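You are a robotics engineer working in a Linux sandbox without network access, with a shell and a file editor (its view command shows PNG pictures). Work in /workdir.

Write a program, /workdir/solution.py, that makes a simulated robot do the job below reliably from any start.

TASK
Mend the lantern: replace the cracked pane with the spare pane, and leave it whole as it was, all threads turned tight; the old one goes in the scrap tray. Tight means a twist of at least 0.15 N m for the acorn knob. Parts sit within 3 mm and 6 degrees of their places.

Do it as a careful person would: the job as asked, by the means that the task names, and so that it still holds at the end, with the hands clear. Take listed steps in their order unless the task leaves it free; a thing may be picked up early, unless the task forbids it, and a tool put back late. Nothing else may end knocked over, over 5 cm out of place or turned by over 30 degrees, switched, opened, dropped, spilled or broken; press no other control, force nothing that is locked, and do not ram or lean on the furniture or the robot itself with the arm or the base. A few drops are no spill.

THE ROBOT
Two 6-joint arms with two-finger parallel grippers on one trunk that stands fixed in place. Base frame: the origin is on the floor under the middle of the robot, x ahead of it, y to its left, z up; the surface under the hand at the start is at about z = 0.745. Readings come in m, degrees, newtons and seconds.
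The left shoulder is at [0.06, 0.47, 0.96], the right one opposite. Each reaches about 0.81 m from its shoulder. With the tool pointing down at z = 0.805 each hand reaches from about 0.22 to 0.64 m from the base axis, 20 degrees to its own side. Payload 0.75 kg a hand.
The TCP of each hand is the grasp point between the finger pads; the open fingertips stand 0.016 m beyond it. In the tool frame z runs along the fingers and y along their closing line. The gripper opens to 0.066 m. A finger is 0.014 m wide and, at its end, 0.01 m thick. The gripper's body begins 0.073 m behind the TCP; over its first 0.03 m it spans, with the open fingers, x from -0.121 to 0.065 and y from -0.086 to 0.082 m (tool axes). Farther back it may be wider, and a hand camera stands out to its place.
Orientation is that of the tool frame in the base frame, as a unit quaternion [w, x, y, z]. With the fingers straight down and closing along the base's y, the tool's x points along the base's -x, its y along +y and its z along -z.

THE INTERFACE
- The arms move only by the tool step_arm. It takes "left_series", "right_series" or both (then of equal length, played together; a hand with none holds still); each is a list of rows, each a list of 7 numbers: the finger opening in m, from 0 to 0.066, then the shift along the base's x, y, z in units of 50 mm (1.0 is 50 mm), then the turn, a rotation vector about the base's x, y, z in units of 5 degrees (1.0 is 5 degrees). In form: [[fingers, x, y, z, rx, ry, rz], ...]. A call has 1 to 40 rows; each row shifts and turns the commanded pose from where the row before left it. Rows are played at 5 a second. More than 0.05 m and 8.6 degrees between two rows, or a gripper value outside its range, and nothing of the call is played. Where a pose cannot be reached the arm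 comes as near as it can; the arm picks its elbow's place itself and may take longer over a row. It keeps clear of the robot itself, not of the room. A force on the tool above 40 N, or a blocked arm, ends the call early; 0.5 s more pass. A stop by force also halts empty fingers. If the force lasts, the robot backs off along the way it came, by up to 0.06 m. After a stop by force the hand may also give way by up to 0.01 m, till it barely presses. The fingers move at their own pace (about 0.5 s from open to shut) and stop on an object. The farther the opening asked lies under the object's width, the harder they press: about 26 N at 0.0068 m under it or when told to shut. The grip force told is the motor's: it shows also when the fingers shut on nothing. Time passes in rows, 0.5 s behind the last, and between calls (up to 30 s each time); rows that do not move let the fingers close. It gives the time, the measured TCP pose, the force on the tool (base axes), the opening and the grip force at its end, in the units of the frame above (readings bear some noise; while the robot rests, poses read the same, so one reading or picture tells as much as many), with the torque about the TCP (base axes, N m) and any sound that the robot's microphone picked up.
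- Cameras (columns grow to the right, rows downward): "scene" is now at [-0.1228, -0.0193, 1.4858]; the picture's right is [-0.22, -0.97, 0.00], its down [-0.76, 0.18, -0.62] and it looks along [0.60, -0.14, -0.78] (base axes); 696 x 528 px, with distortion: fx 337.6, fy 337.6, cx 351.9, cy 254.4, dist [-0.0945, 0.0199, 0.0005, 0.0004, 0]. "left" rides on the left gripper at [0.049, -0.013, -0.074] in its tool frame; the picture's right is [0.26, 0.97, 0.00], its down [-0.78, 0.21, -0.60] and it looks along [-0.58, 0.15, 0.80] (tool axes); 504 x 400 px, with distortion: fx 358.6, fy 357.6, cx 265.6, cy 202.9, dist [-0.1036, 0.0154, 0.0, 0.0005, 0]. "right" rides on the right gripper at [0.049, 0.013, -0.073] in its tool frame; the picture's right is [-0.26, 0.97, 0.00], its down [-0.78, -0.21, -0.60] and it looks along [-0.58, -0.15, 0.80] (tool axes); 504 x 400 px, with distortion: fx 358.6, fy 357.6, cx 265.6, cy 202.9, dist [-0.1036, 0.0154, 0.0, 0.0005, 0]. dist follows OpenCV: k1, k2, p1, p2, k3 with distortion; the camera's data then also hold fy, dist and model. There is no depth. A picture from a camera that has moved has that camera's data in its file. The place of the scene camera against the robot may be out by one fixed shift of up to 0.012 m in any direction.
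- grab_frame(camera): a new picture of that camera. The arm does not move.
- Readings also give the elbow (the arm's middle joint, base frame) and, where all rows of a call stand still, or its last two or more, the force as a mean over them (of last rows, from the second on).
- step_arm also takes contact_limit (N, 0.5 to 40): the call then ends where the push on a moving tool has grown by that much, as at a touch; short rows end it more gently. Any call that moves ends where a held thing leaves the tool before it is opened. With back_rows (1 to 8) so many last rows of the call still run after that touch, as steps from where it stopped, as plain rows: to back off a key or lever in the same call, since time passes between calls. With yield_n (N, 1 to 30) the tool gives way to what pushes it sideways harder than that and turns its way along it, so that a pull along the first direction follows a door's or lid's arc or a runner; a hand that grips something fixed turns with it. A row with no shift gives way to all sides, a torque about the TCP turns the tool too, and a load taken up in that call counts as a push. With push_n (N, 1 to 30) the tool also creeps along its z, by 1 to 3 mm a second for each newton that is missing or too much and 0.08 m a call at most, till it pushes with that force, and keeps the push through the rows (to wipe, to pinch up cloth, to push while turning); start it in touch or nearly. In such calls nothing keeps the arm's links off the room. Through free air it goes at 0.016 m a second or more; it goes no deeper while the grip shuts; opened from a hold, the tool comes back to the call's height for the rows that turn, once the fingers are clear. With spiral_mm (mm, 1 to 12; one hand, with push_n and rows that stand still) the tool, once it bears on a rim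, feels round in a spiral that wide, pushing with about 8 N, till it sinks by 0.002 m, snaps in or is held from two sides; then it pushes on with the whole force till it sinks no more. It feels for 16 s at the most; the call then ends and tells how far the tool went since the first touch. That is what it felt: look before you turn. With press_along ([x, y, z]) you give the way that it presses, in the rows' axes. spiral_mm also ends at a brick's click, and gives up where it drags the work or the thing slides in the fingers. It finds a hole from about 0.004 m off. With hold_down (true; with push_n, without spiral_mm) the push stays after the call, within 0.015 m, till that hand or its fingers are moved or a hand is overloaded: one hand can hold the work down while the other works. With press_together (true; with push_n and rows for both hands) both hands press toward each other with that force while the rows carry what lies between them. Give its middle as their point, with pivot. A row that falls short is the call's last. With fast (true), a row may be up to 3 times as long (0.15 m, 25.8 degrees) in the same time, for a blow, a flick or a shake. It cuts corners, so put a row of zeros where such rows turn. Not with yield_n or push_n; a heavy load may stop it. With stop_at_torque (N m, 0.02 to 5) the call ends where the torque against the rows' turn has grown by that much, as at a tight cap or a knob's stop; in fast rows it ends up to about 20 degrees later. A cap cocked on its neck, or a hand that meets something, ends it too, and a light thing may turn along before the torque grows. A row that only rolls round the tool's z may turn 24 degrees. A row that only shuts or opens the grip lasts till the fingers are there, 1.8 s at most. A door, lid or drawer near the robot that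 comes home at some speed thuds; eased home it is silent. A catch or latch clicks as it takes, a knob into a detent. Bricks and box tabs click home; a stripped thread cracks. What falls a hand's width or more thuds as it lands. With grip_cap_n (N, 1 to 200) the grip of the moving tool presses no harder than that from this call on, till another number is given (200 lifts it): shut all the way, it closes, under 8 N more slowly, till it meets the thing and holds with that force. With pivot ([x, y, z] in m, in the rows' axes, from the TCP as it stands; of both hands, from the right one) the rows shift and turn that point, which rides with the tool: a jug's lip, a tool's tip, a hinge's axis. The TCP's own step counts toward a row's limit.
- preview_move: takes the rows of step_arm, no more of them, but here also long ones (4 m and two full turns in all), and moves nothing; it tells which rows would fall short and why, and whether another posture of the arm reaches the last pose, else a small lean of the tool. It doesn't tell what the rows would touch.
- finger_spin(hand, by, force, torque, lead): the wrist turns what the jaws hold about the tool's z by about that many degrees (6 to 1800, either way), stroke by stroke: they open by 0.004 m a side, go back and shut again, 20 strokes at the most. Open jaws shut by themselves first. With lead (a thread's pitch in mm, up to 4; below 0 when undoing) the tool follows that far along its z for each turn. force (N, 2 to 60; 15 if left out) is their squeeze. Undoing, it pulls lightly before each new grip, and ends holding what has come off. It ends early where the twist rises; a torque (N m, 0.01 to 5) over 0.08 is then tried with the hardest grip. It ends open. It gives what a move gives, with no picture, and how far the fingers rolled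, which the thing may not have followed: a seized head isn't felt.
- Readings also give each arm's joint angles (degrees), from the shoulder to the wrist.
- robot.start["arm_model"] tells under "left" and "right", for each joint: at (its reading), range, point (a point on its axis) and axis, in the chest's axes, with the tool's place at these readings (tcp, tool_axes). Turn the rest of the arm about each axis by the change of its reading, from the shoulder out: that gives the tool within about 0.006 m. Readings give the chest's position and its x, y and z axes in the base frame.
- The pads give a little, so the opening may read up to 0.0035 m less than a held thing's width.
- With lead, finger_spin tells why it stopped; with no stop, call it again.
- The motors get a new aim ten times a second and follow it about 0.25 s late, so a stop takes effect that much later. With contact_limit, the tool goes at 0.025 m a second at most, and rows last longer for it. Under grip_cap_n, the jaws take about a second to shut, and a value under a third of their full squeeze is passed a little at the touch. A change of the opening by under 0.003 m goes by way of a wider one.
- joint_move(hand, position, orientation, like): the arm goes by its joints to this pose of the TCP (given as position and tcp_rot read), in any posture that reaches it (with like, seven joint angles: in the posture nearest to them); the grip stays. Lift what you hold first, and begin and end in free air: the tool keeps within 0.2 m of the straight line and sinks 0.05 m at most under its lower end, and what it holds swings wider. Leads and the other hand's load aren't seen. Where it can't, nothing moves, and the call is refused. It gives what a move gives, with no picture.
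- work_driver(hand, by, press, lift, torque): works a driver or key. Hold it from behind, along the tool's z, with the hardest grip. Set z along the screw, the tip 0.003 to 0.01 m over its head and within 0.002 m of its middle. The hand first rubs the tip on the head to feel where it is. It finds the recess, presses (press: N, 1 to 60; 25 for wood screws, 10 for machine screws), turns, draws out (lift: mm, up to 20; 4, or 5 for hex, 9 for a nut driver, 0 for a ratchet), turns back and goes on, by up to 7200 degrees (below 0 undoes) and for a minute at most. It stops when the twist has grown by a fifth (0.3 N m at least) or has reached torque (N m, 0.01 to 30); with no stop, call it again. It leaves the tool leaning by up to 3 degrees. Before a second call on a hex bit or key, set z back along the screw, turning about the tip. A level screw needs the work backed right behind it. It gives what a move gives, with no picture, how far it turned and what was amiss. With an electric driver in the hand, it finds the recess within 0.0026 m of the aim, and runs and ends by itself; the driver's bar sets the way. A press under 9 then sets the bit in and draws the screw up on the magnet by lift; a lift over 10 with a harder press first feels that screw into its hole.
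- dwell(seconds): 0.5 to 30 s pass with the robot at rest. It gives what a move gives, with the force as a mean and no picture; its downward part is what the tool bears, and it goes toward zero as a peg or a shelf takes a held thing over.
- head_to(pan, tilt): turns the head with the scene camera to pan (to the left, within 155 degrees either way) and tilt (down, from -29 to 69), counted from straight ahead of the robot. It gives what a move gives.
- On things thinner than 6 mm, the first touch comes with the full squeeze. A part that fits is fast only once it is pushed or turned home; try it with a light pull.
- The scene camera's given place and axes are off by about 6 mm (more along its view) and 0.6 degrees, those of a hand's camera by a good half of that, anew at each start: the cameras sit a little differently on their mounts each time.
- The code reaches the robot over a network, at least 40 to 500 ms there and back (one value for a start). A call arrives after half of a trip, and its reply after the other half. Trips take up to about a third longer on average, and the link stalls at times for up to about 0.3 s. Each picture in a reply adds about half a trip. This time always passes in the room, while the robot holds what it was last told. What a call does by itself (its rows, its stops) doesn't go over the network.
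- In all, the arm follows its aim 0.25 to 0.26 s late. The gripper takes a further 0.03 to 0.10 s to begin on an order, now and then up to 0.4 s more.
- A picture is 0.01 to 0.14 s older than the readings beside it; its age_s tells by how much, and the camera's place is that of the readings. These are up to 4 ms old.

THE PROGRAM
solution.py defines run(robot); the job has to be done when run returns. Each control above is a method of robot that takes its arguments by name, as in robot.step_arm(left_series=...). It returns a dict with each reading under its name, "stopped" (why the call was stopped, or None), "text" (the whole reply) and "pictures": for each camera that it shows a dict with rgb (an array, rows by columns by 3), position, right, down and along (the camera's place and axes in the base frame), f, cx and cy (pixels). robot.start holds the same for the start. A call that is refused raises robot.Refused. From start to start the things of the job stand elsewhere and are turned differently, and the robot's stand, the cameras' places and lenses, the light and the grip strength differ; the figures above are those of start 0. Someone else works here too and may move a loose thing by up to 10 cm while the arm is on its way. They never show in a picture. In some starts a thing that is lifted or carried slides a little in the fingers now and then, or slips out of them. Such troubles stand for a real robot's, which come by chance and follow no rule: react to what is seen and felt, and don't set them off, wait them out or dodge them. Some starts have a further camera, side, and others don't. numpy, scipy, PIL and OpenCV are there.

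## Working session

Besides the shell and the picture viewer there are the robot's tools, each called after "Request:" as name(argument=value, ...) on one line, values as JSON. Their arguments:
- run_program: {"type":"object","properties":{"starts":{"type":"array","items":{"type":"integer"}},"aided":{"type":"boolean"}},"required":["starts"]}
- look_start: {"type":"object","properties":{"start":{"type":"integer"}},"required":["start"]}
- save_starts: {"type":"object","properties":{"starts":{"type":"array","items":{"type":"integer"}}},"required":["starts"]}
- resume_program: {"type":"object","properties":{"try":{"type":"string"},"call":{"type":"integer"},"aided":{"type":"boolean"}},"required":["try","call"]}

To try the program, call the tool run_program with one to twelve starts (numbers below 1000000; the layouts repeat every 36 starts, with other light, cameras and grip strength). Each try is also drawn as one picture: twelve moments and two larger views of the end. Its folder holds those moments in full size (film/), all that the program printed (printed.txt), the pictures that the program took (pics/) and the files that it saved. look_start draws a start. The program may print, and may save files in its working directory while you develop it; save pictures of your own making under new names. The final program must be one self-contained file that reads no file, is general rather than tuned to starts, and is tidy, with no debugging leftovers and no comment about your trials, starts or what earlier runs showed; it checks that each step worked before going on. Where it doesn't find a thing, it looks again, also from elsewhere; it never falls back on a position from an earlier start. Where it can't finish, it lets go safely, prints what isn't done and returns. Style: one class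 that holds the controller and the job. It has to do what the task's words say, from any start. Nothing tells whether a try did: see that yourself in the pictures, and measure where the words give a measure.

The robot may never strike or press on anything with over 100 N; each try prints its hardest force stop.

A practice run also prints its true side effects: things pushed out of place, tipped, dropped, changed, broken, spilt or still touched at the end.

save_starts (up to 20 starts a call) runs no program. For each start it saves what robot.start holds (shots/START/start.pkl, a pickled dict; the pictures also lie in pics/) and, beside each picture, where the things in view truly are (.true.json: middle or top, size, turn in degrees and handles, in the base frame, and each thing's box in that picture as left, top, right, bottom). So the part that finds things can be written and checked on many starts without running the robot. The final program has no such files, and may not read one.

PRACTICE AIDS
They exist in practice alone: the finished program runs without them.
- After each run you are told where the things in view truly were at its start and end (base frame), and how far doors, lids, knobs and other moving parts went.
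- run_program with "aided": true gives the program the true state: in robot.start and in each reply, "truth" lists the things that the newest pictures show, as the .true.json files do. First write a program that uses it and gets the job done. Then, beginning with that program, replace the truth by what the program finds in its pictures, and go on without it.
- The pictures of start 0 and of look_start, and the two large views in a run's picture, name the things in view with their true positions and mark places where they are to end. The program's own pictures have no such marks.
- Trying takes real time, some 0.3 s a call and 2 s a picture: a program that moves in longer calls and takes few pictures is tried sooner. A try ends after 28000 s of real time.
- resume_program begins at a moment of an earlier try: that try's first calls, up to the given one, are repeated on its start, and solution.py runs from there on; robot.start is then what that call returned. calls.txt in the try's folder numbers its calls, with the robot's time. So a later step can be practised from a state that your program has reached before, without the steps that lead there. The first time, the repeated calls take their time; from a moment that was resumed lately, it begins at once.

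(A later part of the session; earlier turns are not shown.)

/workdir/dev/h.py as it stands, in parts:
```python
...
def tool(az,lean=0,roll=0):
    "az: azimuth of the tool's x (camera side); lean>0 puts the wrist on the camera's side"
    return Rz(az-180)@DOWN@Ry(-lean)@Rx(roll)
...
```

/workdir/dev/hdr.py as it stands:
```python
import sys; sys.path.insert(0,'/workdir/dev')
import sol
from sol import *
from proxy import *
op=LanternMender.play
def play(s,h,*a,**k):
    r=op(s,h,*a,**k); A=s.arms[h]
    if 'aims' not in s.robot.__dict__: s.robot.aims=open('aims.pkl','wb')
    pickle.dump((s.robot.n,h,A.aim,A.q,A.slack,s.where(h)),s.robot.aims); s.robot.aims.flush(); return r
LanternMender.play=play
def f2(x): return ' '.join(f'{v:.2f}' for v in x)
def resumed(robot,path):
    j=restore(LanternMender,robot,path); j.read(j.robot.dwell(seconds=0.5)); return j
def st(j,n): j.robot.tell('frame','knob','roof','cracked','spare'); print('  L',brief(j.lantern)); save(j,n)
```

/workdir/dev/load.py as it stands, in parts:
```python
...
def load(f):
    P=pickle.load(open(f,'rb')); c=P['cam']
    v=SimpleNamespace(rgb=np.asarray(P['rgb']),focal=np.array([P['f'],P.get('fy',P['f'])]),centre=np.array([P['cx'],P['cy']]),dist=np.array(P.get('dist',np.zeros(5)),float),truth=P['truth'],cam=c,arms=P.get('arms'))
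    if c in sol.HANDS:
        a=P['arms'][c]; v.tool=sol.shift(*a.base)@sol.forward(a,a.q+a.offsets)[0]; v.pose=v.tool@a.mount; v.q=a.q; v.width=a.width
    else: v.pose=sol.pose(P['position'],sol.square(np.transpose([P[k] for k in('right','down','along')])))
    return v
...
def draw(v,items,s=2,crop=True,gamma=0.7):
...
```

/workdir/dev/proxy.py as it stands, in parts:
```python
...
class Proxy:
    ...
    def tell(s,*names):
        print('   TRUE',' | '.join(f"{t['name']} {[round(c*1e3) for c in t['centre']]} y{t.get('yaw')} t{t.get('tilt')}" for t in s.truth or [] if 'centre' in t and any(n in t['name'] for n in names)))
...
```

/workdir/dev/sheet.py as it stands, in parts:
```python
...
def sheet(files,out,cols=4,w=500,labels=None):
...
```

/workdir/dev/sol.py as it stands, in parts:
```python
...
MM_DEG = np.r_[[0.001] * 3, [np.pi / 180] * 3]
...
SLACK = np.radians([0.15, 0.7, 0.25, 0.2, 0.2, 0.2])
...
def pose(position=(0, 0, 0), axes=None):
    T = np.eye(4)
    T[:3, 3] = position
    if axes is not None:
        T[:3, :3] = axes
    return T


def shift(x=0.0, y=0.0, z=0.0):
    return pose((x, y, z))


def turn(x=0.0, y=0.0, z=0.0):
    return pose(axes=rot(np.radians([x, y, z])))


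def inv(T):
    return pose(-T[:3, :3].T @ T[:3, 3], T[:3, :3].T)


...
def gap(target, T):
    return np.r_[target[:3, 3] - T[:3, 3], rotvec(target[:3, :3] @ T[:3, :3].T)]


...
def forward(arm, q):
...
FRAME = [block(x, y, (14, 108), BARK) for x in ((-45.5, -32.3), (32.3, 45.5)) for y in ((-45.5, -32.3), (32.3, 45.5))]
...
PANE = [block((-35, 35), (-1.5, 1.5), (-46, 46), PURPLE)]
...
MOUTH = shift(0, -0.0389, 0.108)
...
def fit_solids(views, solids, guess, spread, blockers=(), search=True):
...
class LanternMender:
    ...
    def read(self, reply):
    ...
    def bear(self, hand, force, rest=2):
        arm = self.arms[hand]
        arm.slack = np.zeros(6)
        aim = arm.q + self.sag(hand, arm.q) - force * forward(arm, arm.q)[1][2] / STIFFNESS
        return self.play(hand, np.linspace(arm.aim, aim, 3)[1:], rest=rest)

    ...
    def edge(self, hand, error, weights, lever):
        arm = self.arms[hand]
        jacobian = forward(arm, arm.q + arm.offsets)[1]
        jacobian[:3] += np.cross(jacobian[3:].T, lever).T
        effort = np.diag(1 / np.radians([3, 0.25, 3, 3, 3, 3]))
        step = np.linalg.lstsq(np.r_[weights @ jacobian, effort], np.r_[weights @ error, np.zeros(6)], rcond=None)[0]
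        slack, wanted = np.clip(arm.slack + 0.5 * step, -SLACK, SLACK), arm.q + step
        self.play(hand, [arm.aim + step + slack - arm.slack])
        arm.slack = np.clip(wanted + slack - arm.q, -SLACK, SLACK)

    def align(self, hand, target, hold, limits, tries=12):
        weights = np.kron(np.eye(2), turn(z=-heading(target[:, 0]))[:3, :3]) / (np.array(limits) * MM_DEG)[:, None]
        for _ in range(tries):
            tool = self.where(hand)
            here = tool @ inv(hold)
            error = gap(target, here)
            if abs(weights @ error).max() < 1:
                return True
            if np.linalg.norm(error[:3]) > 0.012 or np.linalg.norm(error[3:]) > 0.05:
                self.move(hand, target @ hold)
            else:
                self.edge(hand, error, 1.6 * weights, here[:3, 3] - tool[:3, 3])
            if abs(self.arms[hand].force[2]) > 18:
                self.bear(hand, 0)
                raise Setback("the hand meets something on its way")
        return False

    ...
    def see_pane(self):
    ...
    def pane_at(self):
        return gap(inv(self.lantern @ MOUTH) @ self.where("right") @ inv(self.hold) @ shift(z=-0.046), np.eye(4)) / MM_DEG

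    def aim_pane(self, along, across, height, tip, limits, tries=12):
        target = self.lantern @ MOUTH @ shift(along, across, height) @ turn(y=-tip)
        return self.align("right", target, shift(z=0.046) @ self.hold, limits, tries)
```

```bash
cd /workdir/dev; cat > t24.py <<'E'
from sol import *; from load import *; import glob
def data(run):
    d=glob.glob(f'/workdir/runs/{run}*')[0]+'/'; f=open(d+'aims.pkl','rb'); R=[]
    while True:
        try: x=pickle.load(f)
        except EOFError: break
        if x[1]=='right': R.append(x)
    return R
n,S=pickle.load(open('/workdir/runs/026_start25/state_watched.pkl','rb')); A=S['arms']['right']
R=data('028')[-47:]
Ts=[forward(A,x[2])[0] for x in R]; Q=np.degrees([x[3] for x in R]); AIM=np.degrees([x[2] for x in R])
for (n,_,aim,q,_,_),T in zip(R,Ts):
    M=forward(A,q)[0]
    print(n,'cmd',(T[:3,3]*1e3).round(2),Rotation.from_matrix(T[:3,:3]).as_quat().round(4),'pos',(M[:3,3]*1e3).round(1),Rotation.from_matrix(M[:3,:3]).as_quat().round(3))
E
python3 t24.py | tail -23
```

```text
308 cmd [304.04  19.22 976.91] [-0.5079  0.8261  0.1146  0.2155] pos [304.3  17.7 963.3] [-0.509  0.829  0.106  0.205]
310 cmd [303.8   19.34 976.9 ] [-0.5076  0.8263  0.1153  0.2151] pos [304.3  17.7 963.3] [-0.509  0.829  0.106  0.205]
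312 cmd [303.56  19.45 976.89] [-0.5072  0.8266  0.1159  0.2147] pos [303.4  18.  963.5] [-0.508  0.83   0.109  0.203]
314 cmd [303.32  19.56 976.87] [-0.5069  0.8268  0.1166  0.2142] pos [303.4  18.  963.4] [-0.508  0.83   0.109  0.203]
316 cmd [303.09  19.67 976.86] [-0.5066  0.827   0.1172  0.2138] pos [303.4  18.  963.4] [-0.508  0.83   0.109  0.203]
318 cmd [302.85  19.78 976.85] [-0.5062  0.8272  0.1179  0.2134] pos [303.4  18.1 963.5] [-0.508  0.83   0.109  0.203]
320 cmd [302.61  19.89 976.84] [-0.5059  0.8274  0.1185  0.213 ] pos [302.2  18.7 963.7] [-0.507  0.831  0.111  0.201]
322 cmd [302.85  19.78 976.85] [-0.5062  0.8272  0.1179  0.2134] pos [302.2  18.6 963.7] [-0.507  0.831  0.111  0.201]
324 cmd [303.09  19.67 976.86] [-0.5066  0.827   0.1172  0.2138] pos [302.2  18.6 963.7] [-0.507  0.831  0.111  0.201]
326 cmd [303.32  19.56 976.87] [-0.5069  0.8268  0.1166  0.2142] pos [302.1  18.6 963.7] [-0.508  0.83   0.112  0.201]
328 cmd [303.56  19.45 976.89] [-0.5072  0.8266  0.1159  0.2147] pos [303.9  17.9 963.4] [-0.509  0.829  0.108  0.204]
330 cmd [303.8   19.34 976.9 ] [-0.5076  0.8263  0.1153  0.2151] pos [303.9  17.9 963.6] [-0.509  0.829  0.108  0.204]
332 cmd [304.04  19.22 976.91] [-0.5079  0.8261  0.1146  0.2155] pos [303.9  17.9 963.6] [-0.509  0.829  0.108  0.204]
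334 cmd [304.27  19.11 976.93] [-0.5082  0.8259  0.114   0.2159] pos [303.9  17.9 963.6] [-0.509  0.829  0.107  0.204]
336 cmd [304.51  19.   976.94] [-0.5085  0.8257  0.1133  0.2164] pos [303.9  17.9 963.6] [-0.509  0.829  0.107  0.204]
338 cmd [304.75  18.89 976.95] [-0.5089  0.8254  0.1127  0.2168] pos [303.9  17.9 963.7] [-0.509  0.829  0.108  0.205]
340 cmd [304.99  18.78 976.97] [-0.5092  0.8252  0.112   0.2172] pos [305.3  17.  964. ] [-0.51   0.828  0.104  0.207]
342 cmd [305.23  18.67 976.98] [-0.5095  0.825   0.1114  0.2176] pos [305.3  17.1 964.1] [-0.51   0.828  0.104  0.207]
344 cmd [304.99  18.78 976.97] [-0.5092  0.8252  0.112   0.2172] pos [305.2  17.1 964.1] [-0.51   0.828  0.104  0.207]
346 cmd [304.75  18.89 976.95] [-0.5089  0.8254  0.1127  0.2168] pos [305.2  17.1 964.1] [-0.51   0.828  0.104  0.207]
348 cmd [304.51  19.   976.94] [-0.5085  0.8257  0.1133  0.2164] pos [304.3  17.8 963.8] [-0.509  0.829  0.107  0.206]
350 cmd [304.27  19.11 976.93] [-0.5082  0.8259  0.114   0.2159] pos [304.3  17.8 963.7] [-0.509  0.829  0.107  0.206]
352 cmd [304.04  19.22 976.91] [-0.5079  0.8261  0.1146  0.2155] pos [304.3  17.8 963.7] [-0.509  0.829  0.107  0.206]
```

```bash
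cd /workdir; cat > solution.py <<'E'
import sys; sys.path.insert(0,'/workdir/dev')
from hdr import *
V={}
def edge(self, hand, error, weights, lever):
    arm = self.arms[hand]
    jacobian = forward(arm, arm.q + arm.offsets)[1]
    jacobian[:3] += np.cross(jacobian[3:].T, lever).T
    effort = np.diag(1 / np.radians(V['effort']))
    e=weights@error; e=e*(abs(e)>1.6*V['dead'])
    step = V['gain']*np.linalg.lstsq(np.r_[weights @ jacobian, effort], np.r_[e, np.zeros(6)], rcond=None)[0]
    slack, wanted = np.clip(arm.slack + np.array(V['slack']) * step, -SLACK, SLACK), arm.q + step
    self.play(hand, [arm.aim + step + slack - arm.slack],rest=V.get('rest',1))
    arm.slack = np.clip(wanted + slack - arm.q, -SLACK, SLACK); V['n']+=1; V['tr'].append(self.pane_at())
LanternMender.edge=edge
def run(robot):
    j=resumed(robot,'/workdir/runs/026_start25/state_watched.pkl'); j.swings=(-50,25); r=j.robot; A=j.arms['right']; log=[]
    variants=[dict(effort=[3,.25,3,3,3,3],dead=0.9,gain=1,slack=[.5]*6),
      dict(effort=[3,.25,3,.4,3,3],dead=0.9,gain=1,slack=[0,.5,0,0,0,0]),
      dict(effort=[3,.25,3,.4,3,3],dead=0.9,gain=0.7,slack=[0,.5,0,0,0,0]),
      dict(effort=[3,.25,3,3,3,3],dead=0.9,gain=0.7,slack=[0,1,0,0,0,0])]
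    rng=np.random.default_rng(0)
    for rep in range(8):
        for k,v in enumerate(variants):
            V.clear(); V.update(v,n=0,tr=[]); t=rng.uniform(-1,1,3)*[2,2,3]+[0,0,20]
            ok=j.aim_pane(*t/1000,5,[0.8,0.35,1.5,1,1.2,0.3],16)
            log.append((k,ok,V['n'],t,V['tr']))
    pickle.dump(log,open('log.pkl','wb'))
E
cat > dev/t23.py <<'E'
import pickle,numpy as np,glob
d=sorted(glob.glob('/workdir/runs/0*'))[-1]+'/'
log=pickle.load(open(d+'log.pkl','rb'))
for k in range(6):
    x=[l[2] for l in log if l[0]==k]
    if x: print(k,x,np.mean(x))
for l in log:
    if l[2]>9: print(l[0],'along',' '.join(f'{a[0]-l[3][0]:.1f}' for a in l[4]),'\n  across',' '.join(f'{a[1]-l[3][1]:.1f}' for a in l[4]),'\n  z',' '.join(f'{a[2]-l[3][2]:.1f}' for a in l[4]),'\n  yaw',' '.join(f'{a[5]:.1f}' for a in l[4]))
E
```

```text
(no output)
```

Request:
resume_program(try="026_start25", call=246)

```text
start 25: the program ran to its end; ended at 700 s after 220 calls; force stops 0; side effects: pane purple is still touched; picture: runs/030_start25/film.png
truly, at the start (base frame, m): lantern frame middle [0.358, -0.122, 0.838], turned -94.0 degrees; spare pane middle [0.448, -0.224, 0.8], turned -92.0 degrees; green pane middle [0.397, -0.124, 0.814], turned 86.0 degrees; blue pane middle [0.361, -0.083, 0.814], turned 176.0 degrees; toadstool roof middle [0.358, -0.122, 0.887], turned -94.0 degrees; acorn knob middle [0.358, -0.122, 0.928], turned -94.0 degrees; cracked pane middle [0.319, -0.119, 0.814], turned -94.0 degrees; scrap tray top [0.324, -0.285, 0.758], turned -92.0 degrees; lantern project board middle [0.415, -0.108, 0.756], turned -92.0 degrees; scrap tray middle [0.324, -0.285, 0.763], turned -92.0 degrees; purple t-shirt middle [0.431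, -0.588, 0.783]; laundry tray middle [0.427, -0.58, 0.772], turned -90.0 degrees; folded green t-shirt middle [0.407, 0.355, 0.776], turned -89.0 degrees
truly, at the end (base frame, m): lantern frame middle [0.337, -0.013, 0.838], turned -118.0 degrees; spare pane middle [0.308, 0.004, 0.934], turned -117.0 degrees; yellow pane middle [0.318, -0.047, 0.814], turned -28.0 degrees; green pane middle [0.371, -0.031, 0.814], turned 62.0 degrees; blue pane middle [0.355, 0.022, 0.814], turned 152.0 degrees; candle sleeve middle [0.337, -0.013, 0.798], turned -118.0 degrees; toadstool roof middle [0.464, 0.111, 0.779], turned -130.0 degrees; acorn knob middle [0.296, 0.152, 0.77], turned 134.0 degrees; cracked pane middle [0.308, -0.299, 0.759], turned 164.0 degrees; scrap tray top [0.323, -0.285, 0.758], turned -92.0 degrees; lantern project board middle [0.415, -0.108, 0.756], turned -92.0 degrees; scrap tray middle [0.323, -0.285, 0.763], turned -92.0 degrees; folded green t-shirt middle [0.407, 0.355, 0.776], turned -89.0 degrees; folded green t-shirt middle [0.417, 0.359, 0.755], turned -91.0 degrees
```

```bash
cd /workdir; python3 dev/t23.py
```

```text
0 [2, 8, 5, 4, 10, 14, 2, 7] 6.5
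1 [6, 3, 5, 5, 16, 6, 11, 10] 7.75
2 [7, 6, 8, 3, 4, 4, 2, 5] 4.875
3 [16, 3, 4, 2, 14, 4, 12, 10] 8.125
3 along -0.3 -1.1 0.2 0.1 0.2 0.3 0.7 1.0 1.2 1.0 -0.0 -0.0 0.2 0.2 0.2 0.0 
  across -0.1 -0.0 -0.1 1.0 1.1 1.3 0.9 0.9 -1.0 -2.1 -0.6 -0.6 -0.7 0.5 0.5 0.6 
  z 1.6 1.2 -0.1 -0.5 -0.6 -0.8 -0.9 -0.9 -1.2 -1.4 -1.0 -1.2 -1.3 -1.6 -1.7 -1.6 
  yaw 0.2 0.2 0.3 -0.2 -0.2 -0.3 -0.1 -0.1 0.1 0.2 0.1 0.1 0.1 0.2 0.2 0.2
0 along 0.1 -1.5 -1.1 1.1 2.0 0.5 -0.2 -0.3 -0.5 -0.6 
  across -1.3 0.7 1.0 1.0 -0.7 -2.1 1.7 1.1 0.4 -0.1 
  z 2.0 3.1 0.2 -2.7 -1.7 0.5 0.7 1.2 1.1 1.2 
  yaw 0.2 0.1 0.1 0.0 0.1 0.1 0.0 0.0 0.1 0.1
1 along -2.4 0.8 1.6 1.6 0.1 -0.1 -0.1 -0.3 -0.6 -0.8 -0.8 -0.8 1.5 -0.7 -1.8 -0.2 
  across -0.8 -0.9 -0.7 -0.6 -0.5 1.0 0.9 1.1 0.5 -0.0 -0.0 -0.6 -0.4 -1.5 -0.3 -0.2 
  z 3.8 -2.4 -2.7 -0.3 0.8 0.9 1.0 1.2 1.2 1.2 1.2 1.2 0.9 1.5 1.7 0.1 
  yaw 0.1 0.1 0.1 0.2 0.1 0.1 0.1 0.1 0.1 0.1 0.1 0.1 0.1 0.2 0.2 0.1
3 along -2.4 -1.8 -0.4 -0.4 -0.3 -0.4 -0.3 -0.2 -0.2 -0.1 -0.1 -0.1 -0.0 -0.0 
  across -0.9 -0.8 -0.7 -0.7 -0.7 -0.6 0.5 0.5 0.5 0.7 0.7 0.7 0.6 -0.2 
  z 3.4 0.2 -0.3 -0.3 -0.3 -0.3 -0.6 -0.6 -0.7 -0.7 -0.8 -0.8 -0.8 -0.6 
  yaw 0.1 0.1 0.1 0.1 0.1 0.1 0.2 0.2 0.2 0.1 0.1 0.1 0.1 0.1
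0 along 0.3 -1.2 0.3 0.9 1.0 -1.5 -0.5 -0.5 -0.5 -0.2 -0.3 -0.3 -0.2 -0.3 
  across -0.9 -0.7 -0.4 0.5 0.5 1.1 -0.5 -0.6 -0.7 -0.8 0.6 0.6 0.7 -0.3 
  z -0.6 -0.1 -0.7 -0.9 -0.9 0.2 -0.4 -0.4 -0.4 -0.5 -0.6 -0.7 -0.8 -0.8 
  yaw -0.1 -0.1 -0.2 -0.1 -0.1 -0.2 -0.1 -0.1 -0.1 0.0 0.0 0.0 0.0 -0.1
1 along 3.1 0.7 -1.7 -1.1 0.3 0.3 0.2 0.3 0.4 0.4 0.3 
  across 1.4 0.9 -0.3 -0.6 -0.6 -0.6 0.6 0.5 0.6 0.6 -0.1 
  z -5.0 1.8 2.7 -0.1 -0.7 -0.7 -0.4 -0.4 -0.5 -0.4 -0.6 
  yaw -0.0 0.0 -0.0 0.0 0.0 0.0 -0.1 -0.1 -0.1 -0.1 -0.1
3 along 2.3 -0.2 -0.2 -0.2 -0.2 -0.2 -0.1 -0.4 -0.3 -0.3 -0.4 -0.4 
  across -0.1 -0.7 -0.7 -0.7 -0.7 -0.7 -0.6 0.9 0.8 0.8 0.8 0.1 
  z 0.3 0.5 0.6 0.6 0.6 0.6 0.6 0.6 0.7 0.8 0.8 0.7 
  yaw -0.0 -0.0 -0.0 -0.0 -0.0 -0.0 -0.0 -0.1 -0.1 -0.1 -0.1 -0.0
1 along 0.2 0.6 0.6 0.5 0.5 0.5 0.5 0.6 0.6 0.5 
  across -0.8 -0.8 -0.8 -0.7 -0.7 0.8 0.8 0.8 0.8 0.2 
  z 0.2 0.2 0.2 0.3 0.3 0.4 0.4 0.4 0.3 0.3 
  yaw -0.1 -0.1 -0.1 -0.2 -0.1 -0.1 -0.1 -0.1 -0.1 -0.2
3 along 0.3 1.7 1.4 1.2 -2.1 -1.9 -1.7 2.2 0.6 0.2 
  across -0.0 0.6 0.3 0.7 1.2 -0.2 -0.3 0.0 0.8 0.3 
  z -5.0 -3.5 -1.1 -0.5 0.3 0.6 0.5 -0.8 -0.1 0.0 
  yaw -0.1 -0.1 -0.1 -0.2 -0.2 -0.2 -0.2 -0.2 -0.1 -0.3
```

```bash
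cd /workdir/dev; python3 - <<'E'
s=open('sol.py').read()
a=s.index("        effort = np.diag(1 / np.radians([3, 0.25"); b=s.index("    def align(self")
s=s[:a]+'''        misses = weights @ error
        effort = np.diag(1 / np.radians([5, 0.4, 5, 0.8, 5, 5]))
        step = 0.7 * np.linalg.lstsq(np.r_[weights @ jacobian, effort], np.r_[misses * (abs(misses) > 0.9), np.zeros(6)], rcond=None)[0]
        slack, wanted = np.clip(arm.slack + step * [0, 0.5, 0, 0, 0, 0], -SLACK, SLACK), arm.q + step
        self.play(hand, [arm.aim + step + slack - arm.slack])
        arm.slack = np.clip(wanted + slack - arm.q, -SLACK, SLACK)

'''+s[b:]
s=s.replace("self.edge(hand, error, 1.6 * weights,","self.edge(hand, error, weights,")
s=s.replace('''        target = self.lantern @ MOUTH @ shift(along, across, height) @ turn(y=-tip)''','''        target = self.lantern @ MOUTH @ pose(np.array([along, across, height]) / 1000) @ turn(y=-tip)''')
s+='''
    def enter_slot(self, across):
        self.see_pane()
        self.aim_pane(1.2, across, 8, 5, [1.2, 0.8, 2, 1, 1, 0.4])
        self.see_pane()
        self.aim_pane(1.2, across, 6, 5, [0.8, 0.35, 1.5, 1, 1.2, 0.3], 20)
        for along, height, tip in ((1.2, 3, 5), (1, 0, 5), (-0.2, -1, 5), (0, -4, 5), (0, -7, 3)):
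            self.aim_pane(along, across, height, tip, [0.8, 0.7, 1.2, 1.5, 1.5, 0.5], 3)
            if self.pane_at()[2] > height + 2.5:
                break
        self.bear("right", 0)
        self.see_pane()
        _, across, height, _, tip, _ = self.pane_at()
        return abs(across) < 2 and height + 0.61 * abs(tip) < -2
'''
open('sol.py','w').write(s)
E
cd /workdir; cat > solution.py <<'E'
import sys; sys.path.insert(0,'/workdir/dev')
from hdr import *
def run(robot):
    j=resumed(robot,'/workdir/runs/026_start25/state_watched.pkl'); j.swings=(-50,25); r=j.robot; A=j.arms['right']
    oa=j.aim_pane
    def aim(*a): n=r.n; k=oa(*a); print('    aim',a[:4],k,r.n-n,'|',f2(j.pane_at()),'Fz',A.force[2]); return k
    j.aim_pane=aim; os_=j.see_pane
    def see(): b=j.pane_at(); os_(); print('  SEE',f2(j.pane_at()-b),'->',f2(j.pane_at()))
    j.see_pane=see
    for b in (0,0.6,-0.6,1.2,-1.2,1.8,-1.8):
        print('TRY',b); print('RESULT',j.enter_slot(b)); r.tell('frame','spare')
        a=j.pane_at(); oa(a[0],a[1],1,4,[1,1,2,2,2,1],3); oa(a[0],a[1],9,5,[1,1,2,2,2,1],4)
E
```

```text
(no output)
```

Request:
resume_program(try="026_start25", call=246, aided=true)

```text
start 25: the program ran to its end; ended at 792 s after 277 calls; force stops 0; side effects: pane purple is still touched; picture: runs/031_start25/film.png
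truly, at the start (base frame, m): lantern frame middle [0.358, -0.122, 0.838], turned -94.0 degrees; spare pane middle [0.448, -0.224, 0.8], turned -92.0 degrees; green pane middle [0.397, -0.124, 0.814], turned 86.0 degrees; blue pane middle [0.361, -0.083, 0.814], turned 176.0 degrees; toadstool roof middle [0.358, -0.122, 0.887], turned -94.0 degrees; acorn knob middle [0.358, -0.122, 0.928], turned -94.0 degrees; cracked pane middle [0.319, -0.119, 0.814], turned -94.0 degrees; scrap tray top [0.324, -0.285, 0.758], turned -92.0 degrees; lantern project board middle [0.415, -0.108, 0.756], turned -92.0 degrees; scrap tray middle [0.324, -0.285, 0.763], turned -92.0 degrees; purple t-shirt middle [0.431, -0.588, 0.783]; laundry tray middle [0.427, -0.58, 0.772], turned -90.0 degrees; folded green t-shirt middle [0.407, 0.355, 0.776], turned -89.0 degrees
truly, at the end (base frame, m): lantern frame middle [0.337, -0.01, 0.838], turned -120.0 degrees; spare pane middle [0.304, 0.015, 0.918], turned -120.0 degrees; yellow pane middle [0.317, -0.044, 0.814], turned -30.0 degrees; green pane middle [0.37, -0.03, 0.814], turned 60.0 degrees; blue pane middle [0.356, 0.023, 0.814], turned 150.0 degrees; candle sleeve middle [0.337, -0.01, 0.798], turned -120.0 degrees; toadstool roof middle [0.464, 0.111, 0.779], turned -130.0 degrees; acorn knob middle [0.296, 0.152, 0.77], turned 134.0 degrees; cracked pane middle [0.308, -0.299, 0.759], turned 164.0 degrees; scrap tray top [0.323, -0.284, 0.758], turned -92.0 degrees; lantern project board middle [0.415, -0.107, 0.756], turned -92.0 degrees; folded green t-shirt middle [0.407, 0.355, 0.776], turned -89.0 degrees; folded green t-shirt middle [0.417, 0.359, 0.755], turned -91.0 degrees; scrap tray middle [0.323, -0.284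, 0.763], turned -92.0 degrees
```

```bash
cd /workdir; dev/tr | cut -c1-130
```

```text
#247 456.0 L dwellseconds=0.5 p=179.0 65.7 941.7 F=1 5 -0 Tz=-0.03 w=65.9 gf=0 
TRY 0
  SEE 2.36 2.85 2.55 0.09 -0.06 1.80 -> 3.50 2.13 12.10 0.26 -0.22 2.06
    aim (1.2, 0, 8, 5) True 4 | 1.39 -0.10 8.60 0.20 -5.01 -0.06 Fz 0.1
  SEE 0.12 0.44 -0.42 -0.04 -0.13 -0.14 -> 1.51 0.34 8.18 0.17 -5.15 -0.20
    aim (1.2, 0, 6, 5) True 8 | 1.86 0.22 5.68 0.46 -5.16 -0.13 Fz 0.3
    aim (1.2, 0, 3, 5) False 3 | 0.34 -0.98 1.16 0.12 -4.56 -0.26 Fz 2.6
    aim (1, 0, 0, 5) True 1 | 0.36 -0.68 0.87 0.26 -4.61 -0.14 Fz 2.0
    aim (-0.2, 0, -1, 5) False 3 | 1.02 -0.41 -1.73 0.26 -4.61 -0.15 Fz 1.3
    aim (0, 0, -4, 5) True 1 | 0.19 -0.48 -3.39 0.16 -4.29 -0.24 Fz 2.5
    aim (0, 0, -7, 3) True 2 | 0.41 0.33 -6.33 0.33 -4.09 -0.14 Fz 2.7
  SEE 0.14 -0.02 0.26 -0.04 -0.17 0.02 -> 0.41 0.63 -6.09 0.35 -4.16 -0.13
RESULT True
   TRUE lantern frame [337, -12, 838] y-118.0 t0 | spare pane [304, 9, 902] y-119.0 t4
TRY 0.6
  SEE -0.84 0.40 1.61 -0.15 0.22 0.01 -> -0.13 1.11 10.24 0.28 -5.03 -0.25
    aim (1.2, 0.6, 8, 5) True 3 | 1.23 1.05 6.94 0.38 -5.09 -0.29 Fz 0.4
  SEE -0.26 0.12 -0.06 0.06 0.23 0.06 -> 0.97 1.17 6.89 0.45 -4.86 -0.23
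    aim (1.2, 0.6, 6, 5) True 3 | 1.10 0.38 6.79 0.47 -4.88 -0.13 Fz -0.2
    aim (1.2, 0.6, 3, 5) False 3 | 0.51 0.42 3.51 0.50 -4.46 -0.00 Fz 1.0
    aim (1, 0.6, 0, 5) False 3 | 1.18 0.39 -0.03 0.49 -4.29 0.05 Fz 1.2
    aim (-0.2, 0.6, -1, 5) True 2 | 0.27 0.08 -0.76 0.43 -4.12 -0.04 Fz 1.0
    aim (0, 0.6, -4, 5) True 2 | -0.10 0.41 -4.13 0.53 -3.76 -0.03 Fz 2.2
    aim (0, 0.6, -7, 3) True 2 | -0.02 0.44 -6.35 0.50 -3.60 -0.04 Fz 2.3
  SEE 0.24 -0.25 0.45 -0.20 -0.04 -0.16 -> 0.36 0.51 -6.08 0.42 -3.72 -0.13
RESULT True
   TRUE lantern frame [337, -12, 838] y-118.0 t0 | spare pane [304, 9, 902] y-119.0 t3
TRY -0.6
  SEE -0.78 0.39 1.37 0.09 0.18 0.00 -> 0.26 0.89 8.69 0.62 -4.60 -0.21
    aim (1.2, -0.6, 8, 5) True 3 | 0.07 -0.38 9.66 0.68 -4.51 -0.23 Fz -0.5
  SEE 1.38 -1.12 0.15 -0.16 -0.22 0.06 -> 1.45 -1.50 9.81 0.52 -4.73 -0.16
    aim (1.2, -0.6, 6, 5) True 4 | 0.68 -0.89 6.60 0.62 -4.20 0.01 Fz 1.1
    aim (1.2, -0.6, 3, 5) True 1 | 0.77 -1.06 3.25 0.67 -3.93 0.04 Fz 1.0
    aim (1, -0.6, 0, 5) False 3 | 1.35 -0.22 -0.87 0.48 -3.81 0.07 Fz 0.8
    aim (-0.2, -0.6, -1, 5) False 3 | -0.50 0.30 -1.03 0.58 -3.44 0.10 Fz 1.9
    aim (0, -0.6, -4, 5) False 3 | -1.07 -0.56 -2.58 0.38 -3.23 -0.12 Fz 3.1
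    aim (0, -0.6, -7, 3) True 2 | -0.00 -0.48 -6.61 0.37 -3.05 -0.07 Fz 2.5
  SEE 0.43 0.41 0.11 -0.01 -0.06 0.35 -> 0.53 0.33 -6.38 0.48 -3.18 0.34
RESULT True
   TRUE lantern frame [337, -12, 838] y-119.0 t0 | spare pane [304, 9, 902] y-119.0 t3
TRY 1.2
  SEE -0.66 0.57 1.75 0.03 0.08 -0.29 -> -0.31 1.19 10.48 0.62 -4.16 -0.01
    aim (1.2, 1.2, 8, 5) True 6 | 1.36 0.90 8.71 0.43 -4.30 0.13 Fz 0.9
  SEE 0.24 0.29 -0.27 0.12 0.03 -0.05 -> 1.60 1.19 8.44 0.55 -4.27 0.08
    aim (1.2, 1.2, 6, 5) True 3 | 1.64 1.41 5.92 0.61 -4.18 0.05 Fz 1.5
    aim (1.2, 1.2, 3, 5) False 3 | 2.17 1.42 2.29 0.59 -4.00 0.10 Fz 0.0
    aim (1, 1.2, 0, 5) False 3 | 0.28 1.36 -0.31 0.66 -3.49 0.13 Fz 2.0
    aim (-0.2, 1.2, -1, 5) False 3 | 0.66 1.31 -1.98 0.67 -3.58 0.39 Fz 1.6
    aim (0, 1.2, -4, 5) False 3 | -0.52 1.09 -2.91 0.61 -3.42 0.30 Fz 3.1
    aim (0, 1.2, -7, 3) True 2 | -0.54 1.00 -7.32 0.64 -3.33 0.10 Fz 2.6
  SEE 0.92 -0.19 0.28 -0.32 -0.07 0.21 -> 0.38 0.81 -7.04 0.31 -3.41 0.31
RESULT True
   TRUE lantern frame [337, -11, 838] y-119.0 t0 | spare pane [304, 10, 901] y-119.0 t3
TRY -1.2
  SEE -1.35 0.07 1.76 0.08 0.27 0.14 -> -0.12 0.98 8.90 0.70 -4.35 1.01
    aim (1.2, -1.2, 8, 5) True 7 | 1.47 -0.76 7.18 0.40 -4.47 0.06 Fz 0.9
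  SEE 0.33 2.11 -0.66 0.03 0.15 -0.43 -> 1.80 1.34 6.52 0.43 -4.32 -0.37
    aim (1.2, -1.2, 6, 5) True 5 | 1.93 -1.32 6.32 0.47 -4.27 0.15 Fz -0.7
    aim (1.2, -1.2, 3, 5) False 3 | 0.92 -1.49 2.12 0.38 -3.79 0.21 Fz -0.3
    aim (1, -1.2, 0, 5) False 3 | 0.29 -2.11 1.88 0.33 -3.62 0.12 Fz 1.6
    aim (-0.2, -1.2, -1, 5) False 3 | -1.66 -2.03 0.55 0.45 -3.01 0.13 Fz 6.9
    aim (0, -1.2, -4, 5) False 3 | -1.95 -1.94 0.28 0.30 -2.62 0.23 Fz 11.3
  SEE 0.71 -0.05 0.51 -0.10 -0.07 0.17 -> -1.86 -1.71 1.16 0.44 -2.54 0.40
RESULT False
   TRUE lantern frame [337, -11, 838] y-120.0 t0 | spare pane [303, 13, 910] y-119.0 t2
TRY 1.8
  SEE -0.71 -0.60 0.69 -0.15 0.13 -0.07 -> -1.82 -1.72 10.59 0.48 -3.13 0.20
    aim (1.2, 1.8, 8, 5) True 9 | 1.44 2.35 7.43 0.52 -4.18 -0.20 Fz -0.8
  SEE -0.30 0.26 -0.07 0.05 -0.24 0.02 -> 1.13 2.61 7.36 0.57 -4.42 -0.18
    aim (1.2, 1.8, 6, 5) True 4 | 0.51 1.70 6.88 0.42 -4.46 -0.13 Fz 1.9
    aim (1.2, 1.8, 3, 5) True 2 | 0.86 1.88 3.94 0.39 -4.30 -0.14 Fz 2.6
    aim (1, 1.8, 0, 5) False 3 | 1.32 1.21 -1.40 0.38 -4.13 -0.10 Fz 1.4
    aim (-0.2, 1.8, -1, 5) True 2 | -0.04 1.28 -1.37 0.32 -3.79 -0.03 Fz 2.5
    aim (0, 1.8, -4, 5) True 2 | -0.27 1.12 -4.32 0.35 -3.55 -0.05 Fz 3.7
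    aim (0, 1.8, -7, 3) True 2 | -0.23 1.46 -6.55 0.36 -3.38 0.10 Fz 2.8
  SEE 0.53 -0.63 0.11 -0.21 0.09 0.07 -> 0.25 0.70 -6.54 0.15 -3.29 0.16
RESULT True
   TRUE lantern frame [337, -10, 838] y-120.0 t0 | spare pane [305, 11, 902] y-120.0 t3
TRY -1.8
  SEE -0.95 0.83 1.12 0.12 0.32 0.02 -> -0.38 1.45 9.66 0.61 -4.11 0.68
    aim (1.2, -1.8, 8, 5) True 5 | 0.64 -1.83 8.02 0.50 -4.12 0.17 Fz 0.9
  SEE 0.58 -0.91 -0.33 -0.37 -0.11 -0.43 -> 1.22 -2.74 7.69 0.13 -4.23 -0.26
    aim (1.2, -1.8, 6, 5) True 10 | 1.70 -1.70 5.30 0.17 -4.22 -0.12 Fz -0.4
    aim (1.2, -1.8, 3, 5) False 3 | 1.28 -2.03 2.59 0.14 -3.80 -0.23 Fz 1.1
    aim (1, -1.8, 0, 5) False 3 | -0.91 -2.09 0.94 0.16 -3.12 -0.29 Fz 7.2
    aim (-0.2, -1.8, -1, 5) False 3 | -0.32 -2.18 1.05 0.10 -3.21 -0.27 Fz 5.0
    aim (0, -1.8, -4, 5) False 3 | -1.70 -1.96 0.15 0.26 -2.25 0.11 Fz 13.4
  SEE 0.52 0.13 0.07 -0.03 0.25 0.26 -> -1.23 -1.75 0.52 0.23 -2.00 0.37
RESULT False
   TRUE lantern frame [337, -10, 838] y-120.0 t0 | spare pane [303, 13, 909] y-120.0 t2
```

```bash
cd /workdir/dev; cat > t25.py <<'E'
from sol import *; from load import *; import glob; from sheet import sheet
d=glob.glob('/workdir/runs/031*')[0]+'/'
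n,S=pickle.load(open('/workdir/runs/026_start25/state_watched.pkl','rb')); L=S['lantern']; hold=S['hold']
fs=sorted(glob.glob(d+'c*left.pkl')); f2=lambda x:' '.join(f'{v:6.2f}' for v in x); ims=[]
for i in range(0,len(fs),2):
    V=[load(f) for f in fs[i:i+2]]; Fs=[]
    for v in V:
        a=v.arms['right']; tool=shift(*a.base)@forward(a,a.q+a.offsets)[0]
        F,q1=fit_solids([v],FRAME,L,[4,4,2,1,1,2],[(PANE,tool@inv(hold))]); v.pose=inv(tool)@L@inv(F)@v.pose; Fs.append((a,gap(inv(L)@F,np.eye(4))/MM_DEG,q1,v.q[0]))
    P,q2=fit_solids(V,PANE,inv(hold),[2,2,2,2,2,1.5],[(FRAME,inv(tool)@L)]); Fs.sort(key=lambda x:x[3])
    if i==0: H0=inv(P)
    hold=inv(P)
    print(fs[i][-12:-9],f2(gap(H0@P@shift(z=-0.046),shift(z=-0.046))/MM_DEG),f'{q2:.2f} |',' | '.join(f2(F[1][[0,1,2,5]])+f' {F[2]:.2f}' for F in Fs))
    if i//2 in(6,7,12,13): ims+=[draw(v,[(FRAME,inv(tool)@L),(PANE,P)],3) for v in V]
sheet(ims,'a.png',4,500)
E
python3 t25.py
```

```text
249  -0.00   0.00  -0.00   0.00   0.00   0.00 0.83 |  -5.01  -5.48  -0.59  -1.04 0.68 |  -3.43  -5.90   0.58  -0.85 0.71
257   0.38   0.39  -0.35   0.07  -0.17  -0.11 0.85 |  -5.22  -5.17  -0.53  -0.96 0.66 |  -3.71  -6.15   0.66  -0.87 0.67
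280   0.54   0.31  -0.50  -0.01  -0.35  -0.24 0.80 |  -5.20  -5.79  -0.24  -0.93 0.66 |  -3.26  -6.44   0.34  -0.88 0.65
289   0.82   0.36  -0.36  -0.00  -0.36  -0.17 0.83 |  -5.15  -5.63  -0.38  -0.93 0.64 |  -3.32  -6.42   0.27  -0.98 0.68
296   0.22   0.34  -0.36   0.09  -0.14  -0.02 0.85 |  -4.87  -5.08  -0.24  -1.09 0.63 |  -3.71  -6.25   0.34  -1.04 0.67
316   0.62   0.19  -0.21   0.01  -0.26  -0.11 0.80 |  -4.89  -5.46  -0.39  -1.09 0.64 |  -3.23  -6.46  -0.27  -1.09 0.67
324   0.60   0.48  -0.31   0.13  -0.24  -0.13 0.85 |  -5.36  -5.35  -0.25  -1.06 0.64 |  -3.25  -6.28   0.31  -1.18 0.68
331   0.65   0.36  -0.34   0.07  -0.09  -0.03 0.80 |  -5.18  -5.37  -0.37  -1.06 0.65 |  -3.30  -6.41   0.26  -1.12 0.68
352   1.43   0.68  -0.65   0.02  -0.24   0.33 0.79 |  -5.76  -5.70  -0.25  -1.52 0.64 |  -4.05  -6.93   0.22  -1.54 0.66
361   1.55   0.94  -0.28   0.05  -0.25   0.30 0.86 |  -5.68  -6.03  -0.27  -1.54 0.66 |  -4.00  -6.92   0.06  -1.41 0.67
371   1.28   1.09  -0.43   0.17  -0.23   0.25 0.85 |  -5.73  -5.98  -0.41  -1.37 0.67 |  -4.12  -6.42   0.62  -1.37 0.65
393   2.29   0.94  -0.38   0.02  -0.36   0.68 0.77 |  -6.58  -6.29  -0.37  -1.95 0.66 |  -4.68  -7.00   0.15  -1.97 0.64
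401   2.12   1.16  -0.25   0.09  -0.34   0.82 0.86 |  -5.95  -6.48  -0.14  -2.02 0.68 |  -4.32  -7.28  -0.07  -2.01 0.65
412   2.03   1.13  -0.50   0.11  -0.15   0.76 0.85 |  -6.20  -6.31  -0.14  -2.03 0.66 |  -4.57  -7.06  -0.10  -2.00 0.64
434   2.58   1.37  -0.12   0.17  -0.18   0.88 0.86 |  -6.81  -6.20  -0.32  -2.10 0.66 |  -4.77  -6.88   0.38  -2.18 0.67
440   2.72   1.35  -0.40   0.10  -0.20   0.96 0.85 |  -6.32  -6.48  -0.02  -2.15 0.67 |  -4.43  -7.16   0.10  -2.01 0.70
453   2.73   1.66  -0.28   0.15  -0.44   0.98 0.85 |  -6.87  -6.30  -0.51  -2.14 0.67 |  -4.51  -7.43   0.02  -2.12 0.67
473   3.25   1.26  -0.27   0.10  -0.41   1.27 0.80 |  -6.92  -6.51  -0.28  -2.59 0.66 |  -5.08  -7.85  -0.20  -2.57 0.63
482   3.25   1.89  -0.51   0.29  -0.25   1.37 0.85 |  -7.00  -6.63  -0.14  -2.45 0.69 |  -5.02  -7.51   0.41  -2.44 0.66
491   3.33   1.72  -0.44   0.15  -0.31   1.20 0.85 |  -6.57  -6.59  -0.06  -2.43 0.66 |  -4.65  -7.14   0.42  -2.41 0.65
518   3.40   1.84  -0.37   0.12  -0.06   1.46 0.86 |  -7.28  -6.44  -0.16  -2.70 0.67 |  -5.02  -6.82   1.04  -2.62 0.66
```

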